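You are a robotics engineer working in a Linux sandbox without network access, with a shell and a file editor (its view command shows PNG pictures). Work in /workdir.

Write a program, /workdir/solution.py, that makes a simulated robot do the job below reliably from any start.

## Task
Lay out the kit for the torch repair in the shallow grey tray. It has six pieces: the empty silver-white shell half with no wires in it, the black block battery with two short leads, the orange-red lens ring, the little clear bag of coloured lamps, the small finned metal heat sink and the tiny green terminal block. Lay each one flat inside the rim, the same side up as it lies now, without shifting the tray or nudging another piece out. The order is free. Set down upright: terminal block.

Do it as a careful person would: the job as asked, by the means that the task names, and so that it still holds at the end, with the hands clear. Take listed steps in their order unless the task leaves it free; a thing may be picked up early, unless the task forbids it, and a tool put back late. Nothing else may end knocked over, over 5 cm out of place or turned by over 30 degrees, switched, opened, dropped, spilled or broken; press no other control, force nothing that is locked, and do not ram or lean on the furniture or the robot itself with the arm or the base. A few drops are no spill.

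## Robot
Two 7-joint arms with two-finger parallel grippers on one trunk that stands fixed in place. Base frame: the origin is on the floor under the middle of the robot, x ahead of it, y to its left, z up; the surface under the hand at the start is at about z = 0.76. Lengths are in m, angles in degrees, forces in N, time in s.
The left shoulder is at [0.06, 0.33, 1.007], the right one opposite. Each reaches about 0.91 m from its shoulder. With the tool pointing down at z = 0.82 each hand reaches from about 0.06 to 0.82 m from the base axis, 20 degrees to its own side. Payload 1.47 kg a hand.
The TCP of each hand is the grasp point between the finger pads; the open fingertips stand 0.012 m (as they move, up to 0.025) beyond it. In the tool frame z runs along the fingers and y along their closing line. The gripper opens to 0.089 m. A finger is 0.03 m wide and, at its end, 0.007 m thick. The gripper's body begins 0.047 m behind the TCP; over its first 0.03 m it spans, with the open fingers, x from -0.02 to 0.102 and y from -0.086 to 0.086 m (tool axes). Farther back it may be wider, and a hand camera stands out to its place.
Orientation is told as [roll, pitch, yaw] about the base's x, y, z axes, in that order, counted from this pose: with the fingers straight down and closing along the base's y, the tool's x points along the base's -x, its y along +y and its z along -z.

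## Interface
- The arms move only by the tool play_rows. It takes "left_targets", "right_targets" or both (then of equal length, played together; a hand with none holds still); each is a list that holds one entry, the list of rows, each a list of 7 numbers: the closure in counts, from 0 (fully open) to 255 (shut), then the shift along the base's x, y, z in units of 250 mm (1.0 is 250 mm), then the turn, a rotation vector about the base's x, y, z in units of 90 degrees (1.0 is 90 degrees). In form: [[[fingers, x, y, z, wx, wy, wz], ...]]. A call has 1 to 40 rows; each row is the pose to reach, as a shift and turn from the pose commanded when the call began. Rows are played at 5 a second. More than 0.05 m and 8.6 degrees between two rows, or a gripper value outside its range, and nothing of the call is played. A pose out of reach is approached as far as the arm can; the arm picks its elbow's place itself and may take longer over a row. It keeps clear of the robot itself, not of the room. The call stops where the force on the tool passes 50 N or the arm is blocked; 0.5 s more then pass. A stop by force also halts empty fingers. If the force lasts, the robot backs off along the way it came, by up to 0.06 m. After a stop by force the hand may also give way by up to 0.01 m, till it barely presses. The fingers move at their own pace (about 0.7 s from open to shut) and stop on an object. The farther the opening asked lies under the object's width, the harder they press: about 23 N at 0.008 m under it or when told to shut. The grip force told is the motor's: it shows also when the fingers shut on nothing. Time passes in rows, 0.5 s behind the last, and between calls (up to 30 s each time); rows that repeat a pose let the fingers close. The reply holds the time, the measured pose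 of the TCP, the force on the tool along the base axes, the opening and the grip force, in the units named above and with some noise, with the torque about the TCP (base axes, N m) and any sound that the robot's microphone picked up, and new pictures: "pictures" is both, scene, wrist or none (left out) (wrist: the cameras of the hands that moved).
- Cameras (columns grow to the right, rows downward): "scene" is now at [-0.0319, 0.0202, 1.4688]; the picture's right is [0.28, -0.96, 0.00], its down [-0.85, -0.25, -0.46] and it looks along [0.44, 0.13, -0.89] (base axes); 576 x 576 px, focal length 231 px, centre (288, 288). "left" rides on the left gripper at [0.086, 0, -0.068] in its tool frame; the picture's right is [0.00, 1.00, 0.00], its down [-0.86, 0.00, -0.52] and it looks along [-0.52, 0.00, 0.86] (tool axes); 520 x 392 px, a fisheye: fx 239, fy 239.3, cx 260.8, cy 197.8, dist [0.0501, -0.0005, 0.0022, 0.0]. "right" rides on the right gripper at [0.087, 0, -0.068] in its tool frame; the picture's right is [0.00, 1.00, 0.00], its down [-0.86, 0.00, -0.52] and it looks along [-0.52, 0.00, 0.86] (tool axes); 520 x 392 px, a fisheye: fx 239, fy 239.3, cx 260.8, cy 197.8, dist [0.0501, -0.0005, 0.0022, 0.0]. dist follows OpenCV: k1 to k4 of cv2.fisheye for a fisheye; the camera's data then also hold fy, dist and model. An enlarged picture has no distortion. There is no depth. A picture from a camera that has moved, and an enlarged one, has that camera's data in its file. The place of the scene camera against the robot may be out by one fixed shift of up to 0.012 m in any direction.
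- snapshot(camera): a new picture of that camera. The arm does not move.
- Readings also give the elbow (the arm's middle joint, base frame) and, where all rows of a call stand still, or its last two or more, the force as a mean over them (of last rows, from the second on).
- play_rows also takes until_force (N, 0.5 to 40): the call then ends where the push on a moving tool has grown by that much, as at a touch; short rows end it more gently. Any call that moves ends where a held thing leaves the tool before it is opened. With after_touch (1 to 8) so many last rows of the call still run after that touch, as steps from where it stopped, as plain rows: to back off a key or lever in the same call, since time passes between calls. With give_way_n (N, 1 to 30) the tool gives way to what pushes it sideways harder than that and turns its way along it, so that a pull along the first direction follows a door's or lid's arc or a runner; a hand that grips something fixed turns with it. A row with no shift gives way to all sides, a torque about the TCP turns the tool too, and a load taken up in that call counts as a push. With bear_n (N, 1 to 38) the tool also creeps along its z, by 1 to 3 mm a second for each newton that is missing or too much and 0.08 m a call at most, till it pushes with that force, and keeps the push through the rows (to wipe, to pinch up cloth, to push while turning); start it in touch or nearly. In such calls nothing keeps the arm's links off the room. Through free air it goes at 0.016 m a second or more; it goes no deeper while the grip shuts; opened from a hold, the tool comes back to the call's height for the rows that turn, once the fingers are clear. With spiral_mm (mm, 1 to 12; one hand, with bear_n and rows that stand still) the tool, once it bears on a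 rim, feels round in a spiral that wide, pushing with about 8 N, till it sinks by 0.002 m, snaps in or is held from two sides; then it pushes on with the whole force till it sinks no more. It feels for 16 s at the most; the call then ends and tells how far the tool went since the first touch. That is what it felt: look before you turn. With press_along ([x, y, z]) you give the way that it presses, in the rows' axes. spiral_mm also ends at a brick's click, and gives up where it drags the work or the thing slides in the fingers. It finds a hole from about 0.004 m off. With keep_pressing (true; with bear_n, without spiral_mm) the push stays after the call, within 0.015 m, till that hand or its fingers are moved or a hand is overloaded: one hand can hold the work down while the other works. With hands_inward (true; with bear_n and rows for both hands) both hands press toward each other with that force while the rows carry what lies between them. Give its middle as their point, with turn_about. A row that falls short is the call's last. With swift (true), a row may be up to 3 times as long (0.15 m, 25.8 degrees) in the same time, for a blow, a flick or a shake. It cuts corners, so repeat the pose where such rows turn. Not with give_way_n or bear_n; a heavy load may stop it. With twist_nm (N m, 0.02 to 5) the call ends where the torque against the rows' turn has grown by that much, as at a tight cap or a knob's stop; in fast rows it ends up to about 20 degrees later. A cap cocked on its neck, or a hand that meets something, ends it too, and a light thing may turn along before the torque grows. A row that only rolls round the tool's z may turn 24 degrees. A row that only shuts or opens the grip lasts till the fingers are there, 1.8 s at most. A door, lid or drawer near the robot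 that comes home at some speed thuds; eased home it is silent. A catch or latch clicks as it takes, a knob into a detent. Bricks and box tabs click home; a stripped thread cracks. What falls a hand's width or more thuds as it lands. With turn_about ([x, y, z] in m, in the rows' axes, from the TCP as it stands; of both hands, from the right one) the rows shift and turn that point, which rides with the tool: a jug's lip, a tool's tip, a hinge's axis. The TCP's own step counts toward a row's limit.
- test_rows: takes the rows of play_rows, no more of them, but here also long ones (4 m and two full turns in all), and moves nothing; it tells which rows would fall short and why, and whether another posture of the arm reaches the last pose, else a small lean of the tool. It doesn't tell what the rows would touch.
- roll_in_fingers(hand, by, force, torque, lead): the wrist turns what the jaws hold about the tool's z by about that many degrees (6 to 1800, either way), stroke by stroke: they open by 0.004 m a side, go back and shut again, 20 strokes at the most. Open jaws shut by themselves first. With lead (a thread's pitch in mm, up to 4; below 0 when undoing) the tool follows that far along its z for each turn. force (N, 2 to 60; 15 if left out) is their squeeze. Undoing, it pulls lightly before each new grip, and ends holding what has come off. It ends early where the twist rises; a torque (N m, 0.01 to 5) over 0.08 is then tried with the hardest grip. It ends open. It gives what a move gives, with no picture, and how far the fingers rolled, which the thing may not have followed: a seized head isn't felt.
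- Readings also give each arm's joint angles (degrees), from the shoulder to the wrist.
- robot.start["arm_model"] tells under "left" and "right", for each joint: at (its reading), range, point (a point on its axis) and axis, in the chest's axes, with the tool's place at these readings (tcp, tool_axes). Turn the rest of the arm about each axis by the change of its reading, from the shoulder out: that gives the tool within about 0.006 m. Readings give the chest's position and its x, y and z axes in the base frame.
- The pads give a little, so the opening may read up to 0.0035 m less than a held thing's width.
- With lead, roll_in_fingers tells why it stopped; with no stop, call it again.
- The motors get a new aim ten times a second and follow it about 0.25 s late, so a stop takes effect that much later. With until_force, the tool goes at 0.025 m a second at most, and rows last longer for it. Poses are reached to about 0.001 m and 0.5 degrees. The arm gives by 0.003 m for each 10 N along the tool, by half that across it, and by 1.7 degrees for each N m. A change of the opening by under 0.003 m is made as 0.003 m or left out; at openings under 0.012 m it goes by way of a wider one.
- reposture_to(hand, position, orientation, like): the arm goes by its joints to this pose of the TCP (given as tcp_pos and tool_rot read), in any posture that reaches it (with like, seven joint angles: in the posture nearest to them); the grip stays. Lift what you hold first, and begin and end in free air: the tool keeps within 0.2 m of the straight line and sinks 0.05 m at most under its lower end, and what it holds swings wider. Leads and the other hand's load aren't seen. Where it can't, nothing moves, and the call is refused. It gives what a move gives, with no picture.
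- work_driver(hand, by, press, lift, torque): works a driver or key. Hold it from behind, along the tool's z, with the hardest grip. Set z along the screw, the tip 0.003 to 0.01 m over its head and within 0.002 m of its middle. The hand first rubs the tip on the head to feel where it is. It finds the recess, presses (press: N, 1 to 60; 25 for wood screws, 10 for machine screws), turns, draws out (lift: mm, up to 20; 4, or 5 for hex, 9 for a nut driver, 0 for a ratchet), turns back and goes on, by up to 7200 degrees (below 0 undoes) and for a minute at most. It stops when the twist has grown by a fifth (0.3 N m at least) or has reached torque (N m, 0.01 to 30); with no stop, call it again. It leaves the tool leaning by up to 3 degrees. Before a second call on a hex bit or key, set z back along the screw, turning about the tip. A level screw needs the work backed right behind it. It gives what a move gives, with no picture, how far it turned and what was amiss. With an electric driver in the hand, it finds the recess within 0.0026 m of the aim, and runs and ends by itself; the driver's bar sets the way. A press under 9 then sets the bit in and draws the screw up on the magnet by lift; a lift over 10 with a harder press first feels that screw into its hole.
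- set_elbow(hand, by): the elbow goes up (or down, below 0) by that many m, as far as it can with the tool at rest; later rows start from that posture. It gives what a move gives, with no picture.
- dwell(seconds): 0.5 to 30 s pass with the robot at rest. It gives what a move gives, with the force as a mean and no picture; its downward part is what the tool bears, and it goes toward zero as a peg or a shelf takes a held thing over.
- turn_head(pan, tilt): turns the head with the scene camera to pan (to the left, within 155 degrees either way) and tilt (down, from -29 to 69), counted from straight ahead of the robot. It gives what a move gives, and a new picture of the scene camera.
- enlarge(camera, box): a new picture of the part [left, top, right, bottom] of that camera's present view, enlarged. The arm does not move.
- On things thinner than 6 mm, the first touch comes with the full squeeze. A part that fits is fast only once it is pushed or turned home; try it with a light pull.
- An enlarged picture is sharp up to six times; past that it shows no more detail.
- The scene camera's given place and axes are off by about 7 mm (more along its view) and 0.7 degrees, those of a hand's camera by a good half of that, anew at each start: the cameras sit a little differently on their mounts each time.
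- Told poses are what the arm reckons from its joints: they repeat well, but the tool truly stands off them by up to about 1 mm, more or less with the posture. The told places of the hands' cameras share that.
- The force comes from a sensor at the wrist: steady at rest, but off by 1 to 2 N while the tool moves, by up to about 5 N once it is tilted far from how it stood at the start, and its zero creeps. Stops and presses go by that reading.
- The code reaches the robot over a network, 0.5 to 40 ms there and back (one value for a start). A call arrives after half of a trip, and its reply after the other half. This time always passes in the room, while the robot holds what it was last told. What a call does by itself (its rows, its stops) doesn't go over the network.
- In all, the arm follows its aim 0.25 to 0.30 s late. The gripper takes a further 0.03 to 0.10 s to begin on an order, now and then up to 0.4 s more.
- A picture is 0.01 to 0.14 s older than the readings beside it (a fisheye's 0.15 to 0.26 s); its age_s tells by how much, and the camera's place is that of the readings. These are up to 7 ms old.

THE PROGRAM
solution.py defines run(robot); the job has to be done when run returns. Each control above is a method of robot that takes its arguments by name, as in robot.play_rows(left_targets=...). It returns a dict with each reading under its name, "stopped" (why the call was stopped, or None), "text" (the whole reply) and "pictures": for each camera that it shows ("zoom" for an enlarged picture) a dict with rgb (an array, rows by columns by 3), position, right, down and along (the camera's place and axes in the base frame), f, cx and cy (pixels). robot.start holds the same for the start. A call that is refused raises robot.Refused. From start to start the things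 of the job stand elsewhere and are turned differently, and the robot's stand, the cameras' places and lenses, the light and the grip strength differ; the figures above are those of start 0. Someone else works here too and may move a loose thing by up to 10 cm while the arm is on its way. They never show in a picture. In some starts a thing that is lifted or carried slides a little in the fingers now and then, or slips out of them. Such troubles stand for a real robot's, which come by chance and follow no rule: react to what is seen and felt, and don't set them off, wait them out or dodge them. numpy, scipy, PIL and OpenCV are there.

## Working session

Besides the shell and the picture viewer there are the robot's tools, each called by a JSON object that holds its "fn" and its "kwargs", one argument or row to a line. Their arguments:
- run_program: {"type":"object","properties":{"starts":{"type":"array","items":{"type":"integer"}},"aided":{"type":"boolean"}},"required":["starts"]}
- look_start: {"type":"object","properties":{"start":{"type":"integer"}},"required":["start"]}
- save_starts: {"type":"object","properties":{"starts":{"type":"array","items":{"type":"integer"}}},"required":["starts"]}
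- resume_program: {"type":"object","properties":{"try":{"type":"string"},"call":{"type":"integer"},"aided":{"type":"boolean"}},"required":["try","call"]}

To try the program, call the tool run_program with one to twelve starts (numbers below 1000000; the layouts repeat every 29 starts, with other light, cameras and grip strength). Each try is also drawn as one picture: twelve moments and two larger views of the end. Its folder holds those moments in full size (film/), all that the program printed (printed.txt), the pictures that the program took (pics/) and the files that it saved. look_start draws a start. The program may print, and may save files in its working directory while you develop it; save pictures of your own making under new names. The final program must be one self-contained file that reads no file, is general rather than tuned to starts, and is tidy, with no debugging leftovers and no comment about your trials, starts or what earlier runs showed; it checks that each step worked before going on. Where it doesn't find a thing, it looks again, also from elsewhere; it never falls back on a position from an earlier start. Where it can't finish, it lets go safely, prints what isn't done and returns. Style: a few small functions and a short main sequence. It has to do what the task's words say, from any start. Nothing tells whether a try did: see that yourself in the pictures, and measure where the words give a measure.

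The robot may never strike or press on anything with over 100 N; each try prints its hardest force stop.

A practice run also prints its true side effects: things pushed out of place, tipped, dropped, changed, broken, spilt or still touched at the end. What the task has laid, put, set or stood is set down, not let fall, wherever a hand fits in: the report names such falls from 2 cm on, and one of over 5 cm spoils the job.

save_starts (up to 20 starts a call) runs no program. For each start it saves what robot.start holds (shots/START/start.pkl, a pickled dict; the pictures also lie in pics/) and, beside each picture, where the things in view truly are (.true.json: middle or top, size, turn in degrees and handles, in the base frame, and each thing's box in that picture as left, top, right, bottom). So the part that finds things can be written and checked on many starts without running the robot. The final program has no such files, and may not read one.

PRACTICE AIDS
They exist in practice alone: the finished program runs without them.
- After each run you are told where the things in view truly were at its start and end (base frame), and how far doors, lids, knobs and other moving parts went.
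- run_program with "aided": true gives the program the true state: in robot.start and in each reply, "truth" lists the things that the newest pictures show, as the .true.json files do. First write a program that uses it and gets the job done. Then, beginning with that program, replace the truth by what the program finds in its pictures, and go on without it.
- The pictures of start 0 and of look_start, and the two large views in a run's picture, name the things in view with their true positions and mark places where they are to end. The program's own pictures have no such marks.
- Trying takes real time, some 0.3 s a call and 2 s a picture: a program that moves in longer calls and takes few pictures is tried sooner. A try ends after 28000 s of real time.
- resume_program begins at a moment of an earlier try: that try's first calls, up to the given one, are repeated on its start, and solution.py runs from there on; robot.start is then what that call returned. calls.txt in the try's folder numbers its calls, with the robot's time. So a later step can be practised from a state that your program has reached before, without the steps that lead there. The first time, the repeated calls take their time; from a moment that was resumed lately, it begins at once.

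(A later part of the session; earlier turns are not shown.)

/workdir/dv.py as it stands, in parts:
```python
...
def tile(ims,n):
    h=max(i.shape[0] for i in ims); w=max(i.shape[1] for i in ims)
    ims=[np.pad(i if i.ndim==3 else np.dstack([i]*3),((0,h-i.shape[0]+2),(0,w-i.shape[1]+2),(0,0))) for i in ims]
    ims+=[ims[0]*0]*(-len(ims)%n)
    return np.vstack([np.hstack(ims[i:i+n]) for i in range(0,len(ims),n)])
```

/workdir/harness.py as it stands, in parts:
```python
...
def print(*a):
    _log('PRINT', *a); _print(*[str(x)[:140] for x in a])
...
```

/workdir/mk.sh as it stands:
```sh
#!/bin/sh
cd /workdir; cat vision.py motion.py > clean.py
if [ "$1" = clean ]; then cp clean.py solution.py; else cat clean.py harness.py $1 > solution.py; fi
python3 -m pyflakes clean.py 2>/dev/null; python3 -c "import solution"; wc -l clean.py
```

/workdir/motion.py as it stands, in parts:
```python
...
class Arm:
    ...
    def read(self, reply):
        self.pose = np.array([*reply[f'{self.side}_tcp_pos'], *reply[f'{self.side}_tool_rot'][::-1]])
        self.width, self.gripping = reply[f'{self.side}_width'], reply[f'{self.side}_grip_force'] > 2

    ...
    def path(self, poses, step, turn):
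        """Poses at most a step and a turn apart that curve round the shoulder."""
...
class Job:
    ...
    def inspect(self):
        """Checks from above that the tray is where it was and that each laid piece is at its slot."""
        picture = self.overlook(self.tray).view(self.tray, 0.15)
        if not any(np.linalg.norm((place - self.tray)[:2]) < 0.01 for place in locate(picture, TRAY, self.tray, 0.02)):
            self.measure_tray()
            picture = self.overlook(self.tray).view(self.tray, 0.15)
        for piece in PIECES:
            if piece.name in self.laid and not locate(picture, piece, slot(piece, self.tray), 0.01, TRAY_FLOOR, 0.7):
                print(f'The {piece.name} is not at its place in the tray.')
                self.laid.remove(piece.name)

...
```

```bash
cd /workdir; grep -v -E '^[0-9]+ (play|repo)' runs/011_start0/log.txt | cut -c1-220; echo; grep -v -E '^[0-9]+ (play|repo)' runs/011_start2/log.txt | cut -c1-220
```

```text
   LOC pic9 tray [0.32 0.55] need 0.51 [('0.70', [5.2, 1.2, -0.2]), ('0.38', [-663.4, 307.3, 31.0]), ('0.31', [-186.6, -252.0, -47.9])] 0.8s
   LOC pic9 heat sink [0.32 0.55] need 0.36 [('0.56', [7.1, -7.2, -0.6]), ('0.33', [-431.7, -141.6, 31.0]), ('0.32', [-173.1, -282.0, 32.9])] 4.6s
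   LOC pic9 lens ring [0.32 0.55] need 0.27 [('0.61', [-7.0, 2.0, -0.2]), ('0.12', [-98.2, -119.6, -0.4]), ('0.08', [345.8, -150.0, 0.2])] 0.7s
   LOC pic9 battery [0.32 0.55] need 0.59 [('0.92', [5.4, 10.2, -0.2]), ('0.52', [286.4, -246.9, -53.4]), ('0.51', [41.4, -397.9, -50.9])] 0.8s
   LOC pic9 bag of lamps [0.32 0.55] need 0.27 [('0.71', [2.6, 9.8, 1.3]), ('0.15', [538.2, 303.1, -15.5]), ('0.14', [561.0, 87.8, 49.1])] 3.8s
   LOC pic9 shell half [0.32 0.55] need 0.50 [('0.73', [-7.5, 12.5, -0.4]), ('0.55', [163.7, -384.1, 3.5]), ('0.47', [131.9, -758.1, -23.6])] 3.3s
   LOC pic9 terminal block [0.32 0.55] need 0.38 [('0.90', [-1.6, 8.7, -2.5]), ('0.46', [-7.2, 8.4, 5.0]), ('0.29', [259.4, -92.1, -82.5])] 0.6s
   LOC pic11 tray 0.115 need 0.57 [('0.84', [1.7, 1.6, -0.2]), ('0.23', [138.5, -52.3, 79.5]), ('0.23', [-11.9, -145.5, -0.2])] 0.5s
   LOC pic13 tray 0.02 need 0.57 [('0.83', [-0.0, -0.9, 0.6])] 0.2s
   LOC pic15 tray 0.02 need 0.57 [('0.85', [0.4, -1.5, -0.2])] 0.2s
== FETCH heat sink tray [  0.3135   0.1111 149.2078] err [0.5 1.1 0.2]
   LOC pic17 heat sink 0.115 need 0.40 [('0.55', [1.2, -0.4, 3.2]), ('0.31', [0.3, 9.3, 5.2]), ('0.30', [-66.6, -29.0, 24.4])] 0.8s
   PLAN heat sink 22 left [  0.303  -0.043 152.238] [  0.243   0.136 149.208] (0, 0)
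   LOC pic19 heat sink 0.02 need 0.36 [('0.11', [-23.9, -66.6, -66.1]), ('0.08', [-38.8, -96.1, 81.1]), ('0.07', [-41.2, -47.6, -68.1])] 0.2s
PRINT Setback with the heat sink: the heat sink is not where it was expected
== FETCH heat sink tray [  0.3135   0.1111 149.2078] err [0.5 1.1 0.2]
   LOC pic21 heat sink 0.115 need 0.40 [('0.52', [-2.1, 1.5, -0.6]), ('0.33', [-2.2, -6.9, -4.5]), ('0.31', [-105.8, -98.1, 24.4])] 0.8s
   PLAN heat sink 23 left [  0.236  -0.085 148.384] [  0.243   0.136 149.208] (0, 0)
   LOC pic23 heat sink 0.02 need 0.36 [('0.48', [0.5, 0.3, -0.6]), ('0.22', [-0.3, -7.6, -10.3]), ('0.19', [7.7, 5.4, -41.1])] 0.2s
   LOC pic25 heat sink 0.008 need 0.28 [('0.48', [1.2, 0.7, 1.3])] 0.1s
   LOC pic27 tray 0.02 need 0.57 [('0.79', [0.6, 2.3, -0.2])] 0.2s
   LOC pic27 heat sink 0.01 need 0.28 [('0.34', [-3.7, 1.5, 0.3]), ('0.21', [-0.4, -6.7, -5.5]), ('0.18', [8.6, -0.6, -3.5])] 0.2s
== FETCH lens ring tray [  0.3135   0.1111 149.2078] err [0.5 1.1 0.2]
   LOC pic29 lens ring 0.115 need 0.30 [('0.73', [1.6, -1.2, -0.2]), ('0.10', [-15.2, -43.4, -0.2]), ('0.10', [-40.6, -91.6, -0.2])] 0.1s
   PLAN lens ring 40 left [  0.729   0.085 146.759] [  0.291   0.086 419.208] (15, 0)
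   LOC pic31 lens ring 0.02 need 0.27 [('0.60', [0.8, -1.2, -0.2])] 0.0s
   LOC pic33 lens ring 0.008 need 0.21 [('0.57', [0.8, -1.2, -0.2])] 0.0s
   LOC pic35 tray 0.02 need 0.57 [('0.80', [0.6, 2.3, -0.2])] 0.2s
   LOC pic35 heat sink 0.01 need 0.28 [('0.34', [-4.1, 1.3, 0.3]), ('0.22', [-0.6, -6.8, -5.5]), ('0.12', [9.0, -6.6, -26.7])] 0.2s
   LOC pic35 lens ring 0.01 need 0.21 [('0.85', [0.4, 0.3, 0.2])] 0.0s
== FETCH battery tray [  0.3135   0.1111 149.2078] err [0.5 1.1 0.2]
   LOC pic37 battery 0.115 need 0.66 [('0.79', [-0.1, 0.4, 1.0]), ('0.30', [-16.3, -1.2, 1.0]), ('0.23', [16.9, 1.0, 3.4])] 0.1s
   PLAN battery 28 right [  0.378  -0.229 231.963] [  0.279   0.16  239.208] (0, 0)
   LOC pic39 battery 0.02 need 0.59 [('0.86', [-0.0, -0.6, 1.0]), ('0.18', [-16.6, -0.9, 2.2]), ('0.02', [-14.3, -21.4, -55.8])] 0.1s
   LOC pic41 battery 0.008 need 0.46 [('0.87', [0.1, -0.5, 1.0])] 0.0s
   LOC pic43 tray 0.02 need 0.57 [('0.81', [0.5, -1.7, -0.2])] 0.2s
   LOC pic43 heat sink 0.01 need 0.28 [('0.50', [-0.3, 0.8, 2.2]), ('0.22', [-1.8, -9.1, -11.3]), ('0.07', [6.1, -3.9, 70.5])] 0.2s
   LOC pic43 lens ring 0.01 need 0.21 [('0.72', [-0.4, 0.6, 0.2])] 0.0s
   LOC pic43 battery 0.01 need 0.46 [('0.77', [-0.1, 2.2, 2.6])] 0.0s
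== FETCH bag of lamps tray [  0.3135   0.1111 149.2078] err [0.5 1.1 0.2]
   LOC pic45 bag of lamps 0.115 need 0.30 [('0.70', [-0.4, -1.4, -0.6]), ('0.04', [-30.9, 62.7, -76.4]), ('0.03', [11.6, 92.0, 22.3])] 0.6s
   PLAN bag of lamps 28 left [  0.246  -0.232 210.433] [  0.329   0.144 239.208] (0, 0)
   LOC pic47 bag of lamps 0.02 need 0.27 [('0.64', [-1.7, -0.6, 1.3])] 0.3s
   LOC pic49 bag of lamps 0.008 need 0.21 [('0.46', [-1.7, -0.6, 1.3])] 0.3s
   LOC pic51 tray 0.02 need 0.57 [('0.80', [1.5, 1.7, -0.2])] 0.2s
   LOC pic51 heat sink 0.01 need 0.28 [('0.32', [-3.5, 1.8, 1.3]), ('0.24', [-4.3, -8.9, -10.3]), ('0.17', [8.0, 3.2, 3.2])] 0.2s
   LOC pic51 lens ring 0.01 need 0.21 [('0.86', [0.8, 0.5, 0.2])] 0.0s
   LOC pic51 battery 0.01 need 0.46 [('0.79', [-1.5, 0.2, 2.6])] 0.0s
   LOC pic51 bag of lamps 0.01 need 0.21 [('0.71', [-0.3, 0.8, -0.9])] 0.3s
== FETCH shell half tray [  0.3135   0.1111 149.2078] err [-0.5  2.1  0.2]
   LOC pic53 shell half 0.115 need 0.56 [('0.70', [1.3, 6.1, 2.8]), ('0.37', [-54.9, 0.6, 0.3]), ('0.30', [-142.1, -49.5, 62.5])] 0.8s
   PLAN shell half 25 left [  0.341   0.416 211.831] [  0.363   0.086 239.208] (0, 0)
   LOC pic55 shell half 0.02 need 0.50 [('0.62', [-0.9, 0.5, -0.4])] 0.4s
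   LOC pic57 shell half 0.008 need 0.39 [('0.60', [1.0, 4.0, 5.2])] 0.3s
   LOC pic59 tray 0.02 need 0.57 [('0.80', [1.7, 1.8, -0.2])] 0.2s
   LOC pic59 heat sink 0.01 need 0.28 [('0.32', [-3.5, 1.8, 1.3]), ('0.24', [-4.8, -9.2, -10.3]), ('0.11', [17.6, -2.3, -87.3])] 0.2s
   LOC pic59 lens ring 0.01 need 0.21 [('0.87', [0.6, 0.5, 0.2])] 0.0s
   LOC pic59 battery 0.01 need 0.46 [('0.72', [-1.7, -0.2, 2.6])] 0.0s
   LOC pic59 bag of lamps 0.01 need 0.21 [('0.71', [-0.3, 0.8, 0.0])] 0.3s
   LOC pic59 shell half 0.01 need 0.39 [('0.79', [-1.7, -0.2, 0.7])] 0.3s
== FETCH terminal block tray [  0.3135   0.1111 149.2078] err [-0.5  2.1  0.2]
   LOC pic61 terminal block 0.115 need 0.42 [('0.78', [-0.8, -0.1, -2.5]), ('0.42', [-6.4, -0.4, 5.0]), ('0.38', [4.8, 0.0, 5.0])] 0.1s
   PLAN terminal block 28 left [  0.375  -0.05  172.5  ] [  0.236   0.101 239.208] (0, 0)
   LOC pic63 terminal block 0.02 need 0.38 [('0.89', [-0.7, -0.9, -2.5]), ('0.44', [-6.3, -1.2, 5.0]), ('0.42', [4.9, -0.8, -2.5])] 0.0s
   LOC pic65 terminal block 0.008 need 0.29 [('0.80', [-0.9, -0.9, -2.5]), ('0.34', [2.5, -1.4, -35.0]), ('0.28', [2.4, 0.2, 55.0])] 0.0s
   LOC pic67 tray 0.02 need 0.57 [('0.81', [1.2, 2.2, -0.2])] 0.2s
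   LOC pic67 heat sink 0.01 need 0.28 [('0.33', [-4.0, 1.5, 1.3]), ('0.25', [-4.1, -8.1, -2.5]), ('0.18', [8.1, 2.3, 5.2])] 0.2s
   LOC pic67 lens ring 0.01 need 0.21 [('0.86', [0.6, 0.5, 0.2])] 0.0s
   LOC pic67 battery 0.01 need 0.46 [('0.76', [-1.4, 0.0, 2.6])] 0.0s
   LOC pic67 bag of lamps 0.01 need 0.21 [('0.72', [-0.8, 0.5, 0.0])] 0.3s
   LOC pic67 shell half 0.01 need 0.39 [('0.79', [-1.7, -0.2, 1.5])] 0.3s
   LOC pic67 terminal block 0.01 need 0.29 [('0.80', [-0.9, 0.1, -5.0]), ('0.49', [-5.0, -0.7, 10.0]), ('0.46', [3.0, 1.4, 7.5])] 0.0s
PRINT All six pieces lie in the tray.
END heat sink [-1.  -0.9  0. ] tilt 0 [0.764, 0.777]
END lens ring [-0.  -0.2  0. ] tilt 0 [0.764, 0.775]
END battery [ 0.5 -2.4  0. ] tilt 0 [0.764, 0.784]
END bag of lamps [ 0.5 -2.8  0. ] tilt 0 [0.764, 0.776]
END shell half [ 1.4 -1.3  0. ] tilt 0 [0.764, 0.787]
END terminal block [ 0.9 -1.5  1. ] tilt 0 [0.764, 0.777]

   LOC pic11 tray [0.32 0.55] need 0.51 [('0.71', [0.352, 0.035, 7.162]), ('0.32', [0.583, 0.108, 101.859]), ('0.31', [0.751, 0.285, 31.035])] 0.8s
   LOC pic11 heat sink [0.32 0.55] need 0.36 [('0.59', [-13.8, -0.8, -3.7]), ('0.34', [926.4, 428.3, 42.6]), ('0.31', [591.7, 223.0, -36.4])] 4.6s
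   LOC pic11 lens ring [0.32 0.55] need 0.27 [('0.54', [13.8, -18.8, -0.2]), ('0.13', [-70.2, -94.0, 0.2]), ('0.12', [-75.6, -138.8, -0.4])] 0.7s
   LOC pic11 battery [0.32 0.55] need 0.59 [('0.86', [14.5, 2.3, 1.0]), ('0.55', [-592.7, -365.0, 1.0]), ('0.37', [-634.0, -410.8, 55.4])] 0.8s
   LOC pic11 bag of lamps [0.32 0.55] need 0.27 [('0.79', [12.0, 6.1, -1.3]), ('0.17', [-253.6, -483.4, 0.5]), ('0.16', [-282.5, -276.9, 21.9])] 3.4s
   LOC pic11 shell half [0.32 0.55] need 0.50 [('0.67', [30.6, 15.3, -2.4]), ('0.49', [-161.0, 470.5, 20.7]), ('0.49', [-231.2, 834.3, -8.8])] 3.4s
   LOC pic11 terminal block [0.32 0.55] need 0.38 [('0.70', [5.0, 11.6, 3.5]), ('0.29', [-267.9, -213.4, 31.0]), ('0.20', [-247.3, -203.5, 23.5])] 0.6s
   LOC pic13 tray 0.115 need 0.57 [('0.84', [-2.2, 1.3, 0.2]), ('0.24', [-75.2, -109.7, 83.7]), ('0.18', [-76.2, 119.8, 83.7])] 0.5s
   LOC pic15 tray 0.02 need 0.57 [('0.85', [1.7, 0.5, 0.2])] 0.2s
   LOC pic17 tray 0.02 need 0.57 [('0.85', [-3.3, -2.9, 0.2])] 0.2s
== FETCH heat sink tray [  0.3624   0.0427 187.162 ] err [-0.6 -1.3  0.2]
   LOC pic19 heat sink 0.115 need 0.40 [('0.61', [-1.9, -2.0, 2.1]), ('0.28', [-27.3, 32.2, -73.8]), ('0.27', [83.4, -35.8, -44.1])] 0.7s
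   PLAN heat sink 26 right [  0.326  -0.397 230.104] [  0.292   0.019 187.162] (0, 0)
   LOC pic21 heat sink 0.02 need 0.36 [('0.49', [0.4, -1.0, 2.1]), ('0.32', [-0.0, -8.9, -5.6]), ('0.29', [-1.2, 7.3, 6.0])] 0.2s
   LOC pic23 heat sink 0.008 need 0.28 [('0.49', [-0.8, -1.5, 0.2])] 0.1s
   LOC pic25 tray 0.02 need 0.57 [('0.84', [0.7, -2.4, 0.2])] 0.2s
   LOC pic25 heat sink 0.01 need 0.28 [('0.42', [3.8, -3.1, 9.3]), ('0.14', [-7.3, 5.8, 84.5])] 0.1s
== FETCH lens ring tray [  0.3624   0.0427 187.162 ] err [-0.6 -1.3  0.2]
   LOC pic27 lens ring 0.115 need 0.30 [('0.84', [2.6, 2.0, -0.2]), ('0.10', [-16.0, -39.6, -0.2]), ('0.10', [-94.0, -115.8, 0.0])] 0.1s
   PLAN lens ring 43 left [  0.732  -0.016 131.759] [  0.361   0.009 457.162] (25, 0)
   LOC pic29 lens ring 0.02 need 0.27 [('0.71', [1.8, -1.2, -0.2])] 0.0s
   LOC pic31 lens ring 0.008 need 0.21 [('0.73', [1.8, -1.2, -0.2])] 0.0s
   LOC pic33 tray 0.02 need 0.57 [('0.82', [-2.3, 1.1, 0.2])] 0.2s
   LOC pic33 heat sink 0.01 need 0.28 [('0.49', [-0.6, 1.4, -0.3]), ('0.24', [4.7, -6.6, 20.9]), ('0.17', [6.3, 4.7, -33.8])] 0.2s
   LOC pic33 lens ring 0.01 need 0.21 [('0.85', [0.6, -1.1, -0.4])] 0.0s
== FETCH battery tray [  0.3624   0.0427 187.162 ] err [-0.6 -1.3  0.2]
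   LOC pic35 battery 0.115 need 0.66 [('0.91', [0.5, 2.7, -1.4]), ('0.33', [169.8, 42.2, 86.8]), ('0.30', [17.7, 2.7, -0.2])] 0.1s
   PLAN battery 26 right [  0.324  -0.144 212.628] [  0.305   0.06  277.162] (0, 0)
   LOC pic37 battery 0.02 need 0.59 [('0.95', [-0.6, 2.5, 1.0]), ('0.26', [17.4, 2.0, -2.6]), ('0.23', [-17.6, 1.7, 5.9])] 0.1s
   LOC pic39 battery 0.008 need 0.46 [('0.94', [-0.6, 2.5, -2.6])] 0.0s
   LOC pic41 tray 0.02 need 0.57 [('0.85', [0.7, -2.4, 0.2])] 0.2s
   LOC pic41 heat sink 0.01 need 0.28 [('0.38', [2.2, -3.4, -0.3]), ('0.14', [6.4, 5.3, -0.3]), ('0.11', [-3.8, 1.8, 78.7])] 0.2s
   LOC pic41 lens ring 0.01 need 0.21 [('0.76', [0.2, 2.2, 0.2])] 0.0s
   LOC pic41 battery 0.01 need 0.46 [('0.87', [1.9, 2.5, 1.1])] 0.0s
== FETCH bag of lamps tray [  0.3624   0.0427 187.162 ] err [-0.6 -1.3  0.2]
   LOC pic43 bag of lamps 0.115 need 0.30 [('0.67', [0.3, 2.6, -1.3]), ('0.05', [123.7, 11.8, 58.6]), ('0.03', [-109.2, -10.3, -37.3])] 0.6s
   PLAN bag of lamps 27 right [  0.413  -0.356 193.664] [  0.355   0.078 277.162] (0, 0)
   LOC pic45 bag of lamps 0.02 need 0.27 [('0.50', [-0.9, 1.3, -0.4])] 0.3s
   LOC pic47 bag of lamps 0.008 need 0.21 [('0.37', [-0.7, 1.9, -2.3])] 0.3s
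   LOC pic49 tray 0.02 need 0.57 [('0.84', [0.7, -2.4, 0.2])] 0.2s
   LOC pic49 heat sink 0.01 need 0.28 [('0.34', [2.7, -3.7, 3.6]), ('0.23', [5.7, 4.7, -18.4]), ('0.10', [-5.8, 4.9, -85.9])] 0.2s
   LOC pic49 lens ring 0.01 need 0.21 [('0.76', [0.5, 1.7, -0.4])] 0.0s
   LOC pic49 battery 0.01 need 0.46 [('0.87', [1.9, 2.5, 1.1])] 0.0s
   LOC pic49 bag of lamps 0.01 need 0.21 [('0.58', [1.4, 1.5, -1.3])] 0.3s
== FETCH shell half tray [  0.3624   0.0427 187.162 ] err [-0.6 -1.3  0.2]
   LOC pic51 shell half 0.115 need 0.56 [('0.71', [-2.1, -6.5, -0.8]), ('0.37', [-54.9, 0.8, -2.3]), ('0.30', [163.4, 101.5, 76.5])] 0.9s
   PLAN shell half 26 left [  0.374   0.451 194.169] [  0.416   0.054 457.162] (0, 0)
   LOC pic53 shell half 0.02 need 0.50 [('0.74', [-0.3, 1.2, 1.6])] 0.4s
   LOC pic55 shell half 0.008 need 0.39 [('0.75', [-0.7, 1.5, 1.6])] 0.3s
   LOC pic57 tray 0.02 need 0.57 [('0.83', [-2.3, 1.1, 0.2])] 0.2s
   LOC pic57 heat sink 0.01 need 0.28 [('0.47', [-0.7, 0.8, -0.3]), ('0.18', [6.6, 6.4, -33.8]), ('0.17', [4.3, -9.6, 26.7])] 0.2s
   LOC pic57 lens ring 0.01 need 0.21 [('0.88', [0.6, -1.1, -0.4])] 0.0s
   LOC pic57 battery 0.01 need 0.46 [('0.44', [-1.4, 0.3, 3.5])] 0.0s
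PRINT The battery is not at its place in the tray.
   LOC pic57 bag of lamps 0.01 need 0.21 [('0.72', [-0.6, -1.0, -0.4])] 0.3s
   LOC pic57 shell half 0.01 need 0.39 [('0.75', [-1.5, 1.4, 1.1])] 0.3s
== FETCH battery tray [  0.3624   0.0427 187.162 ] err [-0.6 -1.3  0.2]
   LOC pic59 battery 0.115 need 0.66 [('0.77', [-2.2, -1.8, -3.7]), ('0.16', [89.7, -20.6, -72.6]), ('0.02', [-27.6, -37.4, -6.2])] 0.1s
   PLAN battery 22 left [ 0.302  0.062 94.258] [  0.305   0.06  457.162] (0, 0)
   LOC pic61 battery 0.02 need 0.59 [('0.76', [0.6, -0.6, -3.7]), ('0.49', [-17.3, 0.1, -0.1]), ('0.02', [18.9, -29.8, 77.2])] 0.1s
   LOC pic63 battery 0.008 need 0.46 [('0.78', [0.7, 0.2, 1.1])] 0.0s
   LOC pic65 tray 0.02 need 0.57 [('0.81', [-2.2, 1.8, 0.2])] 0.2s
   LOC pic65 heat sink 0.01 need 0.28 [('0.45', [0.4, 0.8, -5.1]), ('0.12', [6.8, 5.5, 6.4])] 0.1s
   LOC pic65 lens ring 0.01 need 0.21 [('0.87', [1.2, -0.7, -0.4])] 0.0s
   LOC pic65 battery 0.01 need 0.46 [('0.51', [-1.3, -0.4, -2.7])] 0.0s
   LOC pic65 bag of lamps 0.01 need 0.21 [('0.74', [0.2, -1.5, -0.4])] 0.2s
   LOC pic65 shell half 0.01 need 0.39 [('0.76', [-2.7, 1.5, 0.3])] 0.3s
== FETCH terminal block tray [  0.3624   0.0427 187.162 ] err [-0.6 -0.3  0.2]
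   LOC pic67 terminal block 0.115 need 0.42 [('0.83', [-1.1, 2.4, 3.5]), ('0.52', [3.2, 2.7, 1.0]), ('0.40', [-6.8, 2.1, 1.0])] 0.1s
   PLAN terminal block 25 right [  0.283  -0.393 162.5  ] [  0.308  -0.013 277.162] (-5, 0)
   LOC pic69 terminal block 0.02 need 0.38 [('0.81', [-1.0, 1.5, 3.5]), ('0.50', [3.3, 1.9, 1.0]), ('0.38', [-6.7, 1.3, 1.0])] 0.0s
   LOC pic71 terminal block 0.008 need 0.29 [('0.78', [-1.2, 1.5, 3.5]), ('0.51', [2.5, 1.4, -11.5]), ('0.39', [-5.2, 3.4, -21.5])] 0.0s
   LOC pic73 tray 0.02 need 0.57 [('0.85', [1.2, -2.7, 0.2])] 0.2s
   LOC pic73 heat sink 0.01 need 0.28 [('0.39', [3.4, -1.7, -1.3]), ('0.24', [8.1, 5.3, -23.3]), ('0.11', [-7.5, 10.2, -79.2])] 0.2s
   LOC pic73 lens ring 0.01 need 0.21 [('0.76', [0.7, 2.9, -0.2])] 0.0s
   LOC pic73 battery 0.01 need 0.46 [('0.86', [1.9, 2.8, 2.1])] 0.0s
   LOC pic73 bag of lamps 0.01 need 0.21 [('0.64', [2.3, 2.0, -0.4])] 0.3s
   LOC pic73 shell half 0.01 need 0.39 [('0.80', [-3.6, -2.0, 0.3])] 0.3s
   LOC pic73 terminal block 0.01 need 0.29 [('0.88', [2.1, 1.2, -0.5]), ('0.42', [-3.6, 0.9, -0.5]), ('0.16', [5.4, -5.8, 82.0])] 0.0s
PRINT All six pieces lie in the tray.
END heat sink [2.6 1.9 2. ] tilt 0 [0.764, 0.777]
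END lens ring [0.1 0.5 0. ] tilt 0 [0.764, 0.775]
END battery [0.1 1.3 0. ] tilt 0 [0.764, 0.784]
END bag of lamps [0.9 2.3 1. ] tilt 0 [0.764, 0.776]
END shell half [ 0.1 -0.5 -1. ] tilt 0 [0.764, 0.787]
END terminal block [0.4 0.9 1. ] tilt 0 [0.764, 0.777]
```

```bash
cd /workdir && ls runs/011_start2/pics | sed -n '1,6p'; ls runs/011_start2/pics/*zoom.png | wc -l; cat > pv.py <<'EOF'
import sys,glob,os,cv2,numpy as np
from dv import tile
def groups(run):
    g={}
    for f in sorted(glob.glob(run+'/pics/*.png')): g.setdefault(os.path.basename(f).split('_')[0],[]).append(f)
    return [g[k] for k in sorted(g,key=int)]
if __name__=='__main__':
    ims=[]
    for a in sys.argv[1:]:
        r,ns=a.split(':'); G=groups('runs/'+r)
        for n in ns.split(','):
            im=cv2.resize(cv2.imread(G[int(n)][0]),(520,520)); cv2.putText(im,r+':'+n,(5,15),0,.5,(0,255,255),1); ims.append(im)
    cv2.imwrite('v/p.png',tile(ims,min(3,len(ims))))
EOF
python3 pv.py 011_start2:57,73,33 011_start0:67,55,57
```

```text
000_left.json
000_left.png
000_right.json
000_right.png
000_scene.json
000_scene.png
41
```

View /workdir/v/p.png

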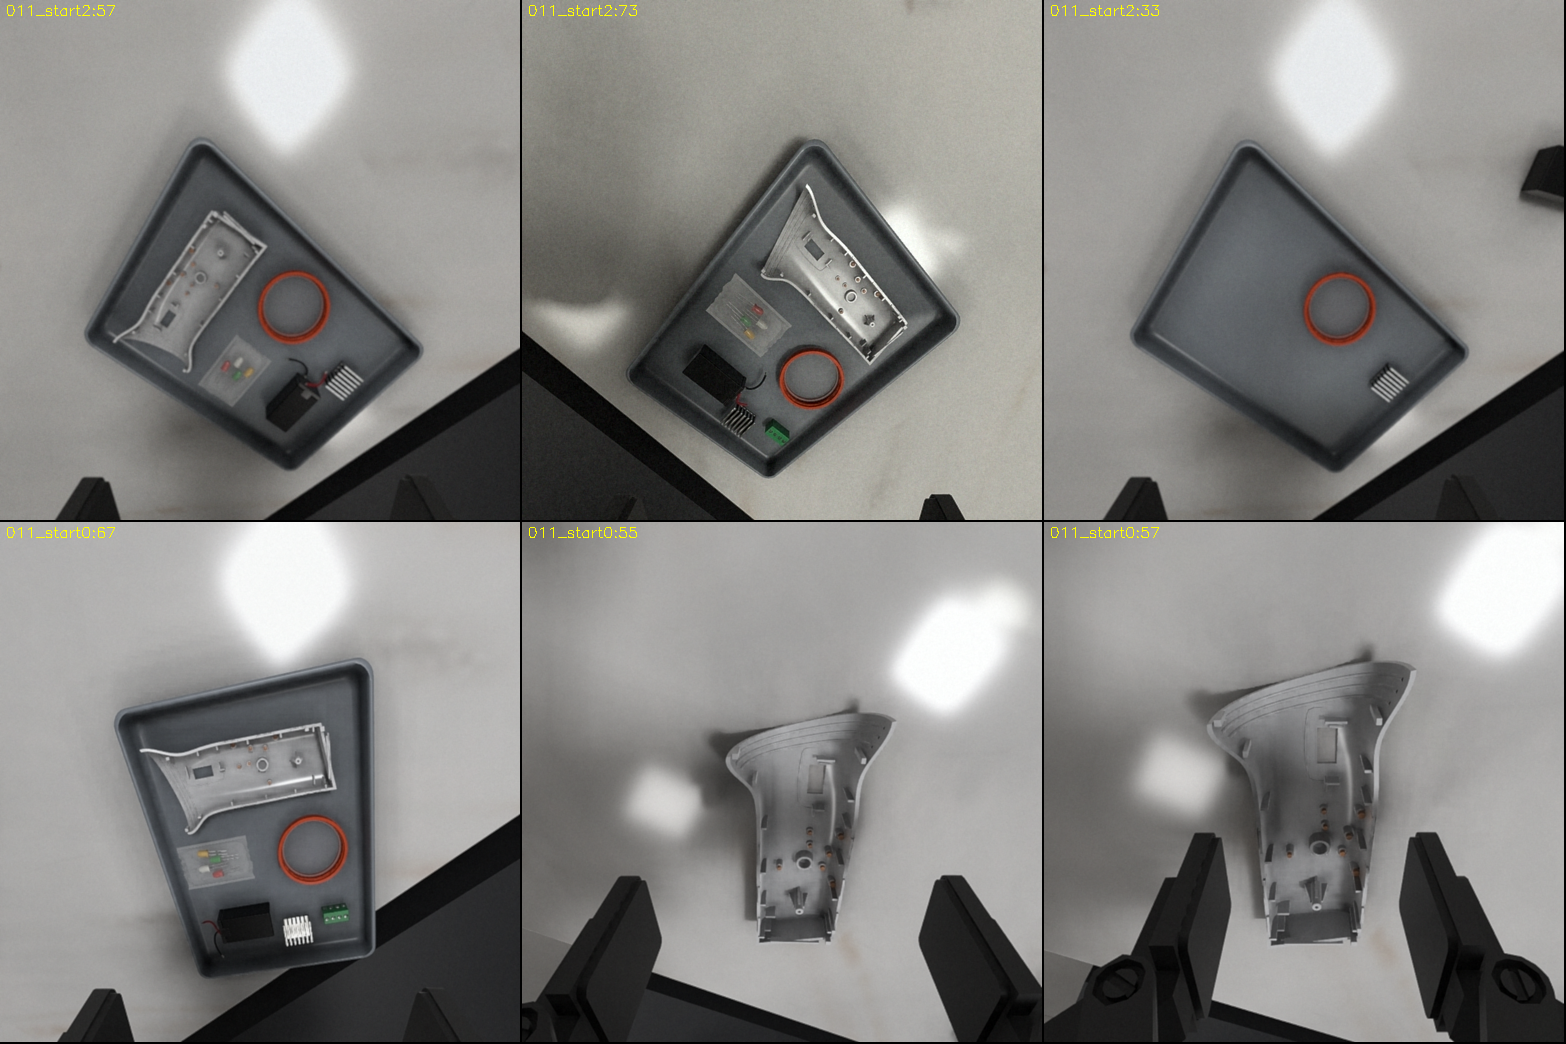

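```bash
cd /workdir && sed -i 's/0.01, TRAY_FLOOR, 0.7)/0.01, TRAY_FLOOR, 0.55)/' motion.py && ./mk.sh && cat > sm.py <<'EOF'
import sys,glob,re,pickle,collections,numpy as np
runs=[r for p in sys.argv[1:] for r in sorted(glob.glob(f'runs/{p}*'),key=lambda s:int(s.split('start')[1]))]
for r in runs:
    L=open(r+'/log.txt').read().split('\n')
    ends=[l for l in L if l.startswith('END')]
    e=[[float(x) for x in re.search(r'\[(.*?)\]',l).group(1).split()] for l in ends]
    tilt=[l.split('tilt')[1].split()[0] for l in ends]
    te=[l.split('err')[1] for l in L if l.startswith('== FETCH') and 'None' not in l]
    print(r[5:],'maxerr',np.abs(e).max(0) if e else None,'tilt',''.join(tilt),'tray',te[-1] if te else None,'plans',[(l.split('[')[0].split()[-2:][0]+l.split('[')[0].split()[-1][0]+l[l.rfind('('):].replace(' ','').replace('(0,0)','')) for l in L if 'PLAN' in l])
    for l in L:
        if (l.startswith('PRINT') and 'All six' not in l) or 'REFUSED' in l or 'TEST' in l or 'Trace' in l or 'sound' in l or 'heard' in l: print('     ',l[:200])
EOF
```

```text
557 clean.py
```

{"fn": "run_program", "kwargs": {
  "starts": [1,3,4,5,6,7,8,9,10,11,13,24],
  "aided": true
}}

```text
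start 1: the program ran to its end; ended at 254 s after 206 calls; force stops 0; side effects: none; picture: runs/012_start1/film.png
truly, at the start (base frame, m): lens ring middle [0.73, 0.087, 0.765], turned -90.0 degrees; parts tray top [0.293, 0.127, 0.764], turned -121.0 degrees; upper torch shell middle [0.378, 0.339, 0.771], turned -146.0 degrees; torch battery middle [0.295, -0.159, 0.77], turned 161.0 degrees; small parts bag middle [0.363, -0.076, 0.766], turned -32.0 degrees; used heat sink middle [0.29, -0.096, 0.766], turned -113.0 degrees; terminal block middle [0.385, -0.134, 0.766], turned 169.0 degrees; volume knob middle [0.558, 0.364, 0.771], turned to 70.0 degrees (shut 0.0, open 270.0); bass knob middle [0.554, 0.383, 0.771], turned to -0.0 degrees (shut -135.0, open 135.0); treble knob middle [0.549, 0.402, 0.771], turned to 50.0 degrees (shut -135.0, open 135.0); amplifier middle [0.607, 0.395, 0.77], turned 102.0 degrees; phone middle [0.601, 0.286, 0.764], turned -78.0 degrees; torch tail cap middle [0.57, 0.57, 0.844], turned -90.0 degrees; amplifier power plug middle [0.663, 0.431, 0.77], turned 102.0 degrees; block battery middle [0.505, -0.229, 0.768], turned 82.0 degrees; pocket torch switch middle [0.555, 0.57, 0.802], slid to -0.0 (shut 0.0, open 0.006)
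truly, at the end (base frame, m): lens ring middle [0.32, 0.104, 0.769], turned -109.0 degrees; parts tray top [0.293, 0.127, 0.764], turned -121.0 degrees; upper torch shell middle [0.319, 0.174, 0.775], turned 149.0 degrees; torch battery middle [0.234, 0.089, 0.774], turned 149.0 degrees; small parts bag middle [0.261, 0.144, 0.77], turned 59.0 degrees; used heat sink middle [0.27, 0.056, 0.77], turned -31.0 degrees; terminal block middle [0.305, 0.05, 0.77], turned 149.0 degrees; torch tail cap middle [0.57, 0.57, 0.844], turned -90.0 degrees; pocket torch switch middle [0.555, 0.57, 0.802], slid to -0.0 (shut 0.0, open 0.006); pocket torch middle [0.57, 0.57, 0.798], turned -90.0 degrees; screw jar lid middle [0.66, -0.77, 0.979], turned -90.0 degrees; red probe lead middle [0.557, -0.448, 0.766]; screw jar middle [0.66, -0.77, 0.939], turned -90.0 degrees; cell tester sliding contact middle [0.59, 0.745, 0.79], slid to 0.0 (shut 0.0, open 0.012); treble knob middle [0.549, 0.402, 0.771], turned to 50.0 degrees (shut -135.0, open 135.0); cell tester middle [0.61, 0.705, 0.776], turned -90.0 degrees
truly, parts that move: volume knob turns from 0 (shut) to 270 (open) degrees: 70 at the start, 70 to 70 on the way, 70 at the end; bass knob turns from -135 (shut) to 135 (open) degrees: -0 at the start, -0 to -0 on the way, -0 at the end; treble knob turns from -135 (shut) to 135 (open) degrees: 50 at the start, 50 to 50 on the way, 50 at the end; pocket torch switch slides from 0 (shut) to 6 (open) mm: -0 at the start, -0 to -0 on the way, -0 at the end; cell tester sliding contact slides from 0 (shut) to 12 (open) mm: 0 at the start, 0 to 0 on the way, 0 at the end; red clip jaw turns from 0 (shut) to 14 (open) degrees: -0 at the start, -0 to -0 on the way, -0 at the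 end; phone power button slides from 0 (shut) to 0 (open) mm: -0 at the start, -0 to -0 on the way, -0 at the end; small black clip jaw turns from 0 (shut) to 14 (open) degrees: -0 at the start, -0 to -0 on the way, -0 at the end
All six pieces lie in the tray.

start 3: the program ran to its end; ended at 362 s after 317 calls; force stops 0; side effects: none; picture: runs/012_start3/film.png
truly, at the start (base frame, m): lens ring middle [0.73, 0.087, 0.765], turned -90.0 degrees; parts tray top [0.352, 0.105, 0.764], turned 23.0 degrees; upper torch shell middle [0.396, 0.498, 0.771], turned 65.0 degrees; torch battery middle [0.345, -0.112, 0.77], turned -115.0 degrees; small parts bag middle [0.408, -0.306, 0.766], turned -61.0 degrees; used heat sink middle [0.436, -0.201, 0.766], turned -136.0 degrees; terminal block middle [0.255, -0.109, 0.766], turned -109.0 degrees; block battery middle [0.505, -0.229, 0.768], turned 82.0 degrees; stylus middle [0.52, -0.051, 0.764], turned 75.0 degrees; phone middle [0.601, 0.286, 0.764], turned -78.0 degrees; volume knob middle [0.558, 0.364, 0.771], turned to 70.0 degrees (shut 0.0, open 270.0); circuit board middle [0.605, -0.145, 0.767], turned -84.0 degrees; bass knob middle [0.554, 0.383, 0.771], turned to -0.0 degrees (shut -135.0, open 135.0); red clip jaw middle [0.63, 0.171, 0.767], turned to -0.0 degrees (shut 0.0, open 14.0); glass fuse middle [0.506, -0.31, 0.763], turned -75.0 degrees; red probe middle [0.562, -0.266, 0.765], turned 90.0 degrees
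truly, at the end (base frame, m): lens ring middle [0.362, 0.067, 0.769], turned -116.0 degrees; parts tray top [0.354, 0.104, 0.764], turned 23.0 degrees; upper torch shell middle [0.402, 0.133, 0.775], turned -67.0 degrees; torch battery middle [0.306, 0.096, 0.774], turned -66.0 degrees; small parts bag middle [0.335, 0.138, 0.77], turned 24.0 degrees; used heat sink middle [0.294, 0.059, 0.77], turned -66.0 degrees; terminal block middle [0.316, 0.037, 0.77], turned -66.0 degrees; torch tail cap middle [0.57, 0.57, 0.844], turned -90.0 degrees; pocket torch middle [0.57, 0.57, 0.798], turned -90.0 degrees; screw jar lid middle [0.66, -0.77, 0.979], turned -90.0 degrees; red probe lead middle [0.557, -0.448, 0.766]; cell tester sliding contact middle [0.59, 0.745, 0.79], slid to 0.0 (shut 0.0, open 0.012); screw jar middle [0.66, -0.77, 0.939], turned -90.0 degrees; treble knob middle [0.549, 0.402, 0.771], turned to 50.0 degrees (shut -135.0, open 135.0); cell tester middle [0.61, 0.705, 0.776], turned -90.0 degrees; bass knob middle [0.554, 0.383, 0.771], turned to -0.0 degrees (shut -135.0, open 135.0)
truly, parts that move: volume knob turns from 0 (shut) to 270 (open) degrees: 70 at the start, 70 to 70 on the way, 70 at the end; bass knob turns from -135 (shut) to 135 (open) degrees: -0 at the start, -0 to -0 on the way, -0 at the end; red clip jaw turns from 0 (shut) to 14 (open) degrees: -0 at the start, -0 to -0 on the way, -0 at the end; pocket torch switch slides from 0 (shut) to 6 (open) mm: -0 at the start, -0 to -0 on the way, -0 at the end; cell tester sliding contact slides from 0 (shut) to 12 (open) mm: 0 at the start, 0 to 0 on the way, 0 at the end; treble knob turns from -135 (shut) to 135 (open) degrees: 50 at the start, 50 to 50 on the way, 50 at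 the end; torch slide switch slides from 0 (shut) to 4 (open) mm: 0 at the start, 0 to 0 on the way, 0 at the end; phone power button slides from 0 (shut) to 0 (open) mm: -0 at the start, -0 to -0 on the way, -0 at the end
Setback with the battery: stopped in row 3 (right hand): the held thing left the tool; the commanded pose is now the measured one
The battery is not at its place in the tray.
The battery is not at its place in the tray.
The battery is not at its place in the tray.
The battery is not at its place in the tray.
Not laid in the tray: battery.

start 4: the program ran to its end; ended at 298 s after 252 calls; force stops 0; side effects: none; picture: runs/012_start4/film.png
truly, at the start (base frame, m): lens ring middle [0.73, 0.037, 0.765], turned -90.0 degrees; parts tray top [0.282, 0.102, 0.764], turned 179.0 degrees; upper torch shell middle [0.44, 0.494, 0.771], turned 115.0 degrees; torch battery middle [0.406, -0.183, 0.77], turned -139.0 degrees; small parts bag middle [0.248, -0.271, 0.766], turned -53.0 degrees; used heat sink middle [0.252, -0.123, 0.766], turned 84.0 degrees; terminal block middle [0.277, -0.212, 0.766], turned 132.0 degrees; stylus middle [0.52, -0.1, 0.764], turned 75.0 degrees; block battery middle [0.505, -0.279, 0.768], turned 82.0 degrees; circuit board middle [0.605, -0.195, 0.767], turned -84.0 degrees; torch reflector middle [0.611, 0.043, 0.777], turned -58.0 degrees; volume knob middle [0.558, 0.314, 0.771], turned to 70.0 degrees (shut 0.0, open 270.0); bass knob middle [0.554, 0.333, 0.771], turned to -0.0 degrees (shut -135.0, open 135.0); red probe middle [0.562, -0.316, 0.765], turned 90.0 degrees; treble knob middle [0.549, 0.352, 0.771], turned to 50.0 degrees (shut -135.0, open 135.0); phone middle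 [0.601, 0.237, 0.764], turned -78.0 degrees
truly, at the end (base frame, m): lens ring middle [0.277, 0.069, 0.769], turned -143.0 degrees; parts tray top [0.284, 0.101, 0.764], turned 179.0 degrees; upper torch shell middle [0.336, 0.106, 0.775], turned 88.0 degrees; torch battery middle [0.238, 0.118, 0.774], turned -92.0 degrees; small parts bag middle [0.282, 0.138, 0.77], turned -2.0 degrees; used heat sink middle [0.209, 0.089, 0.77], turned 89.0 degrees; terminal block middle [0.22, 0.057, 0.77], turned 88.0 degrees; torch tail cap middle [0.57, 0.52, 0.844], turned -90.0 degrees; pocket torch switch middle [0.555, 0.52, 0.802], slid to -0.0 (shut 0.0, open 0.006); pocket torch middle [0.57, 0.52, 0.798], turned -90.0 degrees; red probe lead middle [0.558, -0.498, 0.766]; cell tester sliding contact middle [0.59, 0.695, 0.79], slid to 0.0 (shut 0.0, open 0.012); sponge middle [0.37, 0.9, 0.776]; cell tester middle [0.61, 0.655, 0.776], turned -90.0 degrees; rechargeable cell middle [0.555, 0.792, 0.771], turned -91.0 degrees; glass fuse middle [0.506, -0.36, 0.763], turned -75.0 degrees
truly, parts that move: volume knob turns from 0 (shut) to 270 (open) degrees: 70 at the start, 70 to 70 on the way, 70 at the end; bass knob turns from -135 (shut) to 135 (open) degrees: -0 at the start, -0 to -0 on the way, -0 at the end; treble knob turns from -135 (shut) to 135 (open) degrees: 50 at the start, 50 to 50 on the way, 50 at the end; pocket torch switch slides from 0 (shut) to 6 (open) mm: -0 at the start, -0 to -0 on the way, -0 at the end; cell tester sliding contact slides from 0 (shut) to 12 (open) mm: 0 at the start, 0 to 0 on the way, 0 at the end; red clip jaw turns from 0 (shut) to 14 (open) degrees: -0 at the start, -0 to -0 on the way, -0 at the end; phone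 power button slides from 0 (shut) to 0 (open) mm: -0 at the start, -0 to -0 on the way, -0 at the end; torch slide switch slides from 0 (shut) to 4 (open) mm: 0 at the start, 0 to 0 on the way, 0 at the end
Setback with the battery: the battery is not where it was expected
Setback with the battery: stopped in row 4 (right hand): the held thing left the tool; the commanded pose is now the measured one
All six pieces lie in the tray.

start 5: the program ran to its end; ended at 285 s after 246 calls; force stops 0; side effects: none; picture: runs/012_start5/film.png
truly, at the start (base frame, m): lens ring middle [0.73, -0.013, 0.765], turned -90.0 degrees; parts tray top [0.321, -0.044, 0.764], turned 1.0 degrees; upper torch shell middle [0.299, 0.154, 0.771], turned 111.0 degrees; torch battery middle [0.474, -0.168, 0.77], turned -90.0 degrees; small parts bag middle [0.242, -0.199, 0.766], turned -37.0 degrees; used heat sink middle [0.378, -0.192, 0.766], turned -165.0 degrees; terminal block middle [0.473, -0.241, 0.766], turned -56.0 degrees; torch reflector middle [0.611, -0.007, 0.777], turned -58.0 degrees; red clip jaw middle [0.63, 0.071, 0.767], turned to -0.0 degrees (shut 0.0, open 14.0); phone middle [0.601, 0.186, 0.764], turned -78.0 degrees; parts tray middle [0.321, -0.044, 0.772], turned 1.0 degrees; volume knob middle [0.558, 0.264, 0.771], turned to 70.0 degrees (shut 0.0, open 270.0); torch switch board middle [0.67, 0.038, 0.773], turned -146.0 degrees; bass knob middle [0.554, 0.283, 0.771], turned to -0.0 degrees (shut -135.0, open 135.0); block battery middle [0.505, -0.329, 0.768], turned 82.0 degrees; lower torch shell middle [0.675, 0.038, 0.769], turned -141.0 degrees
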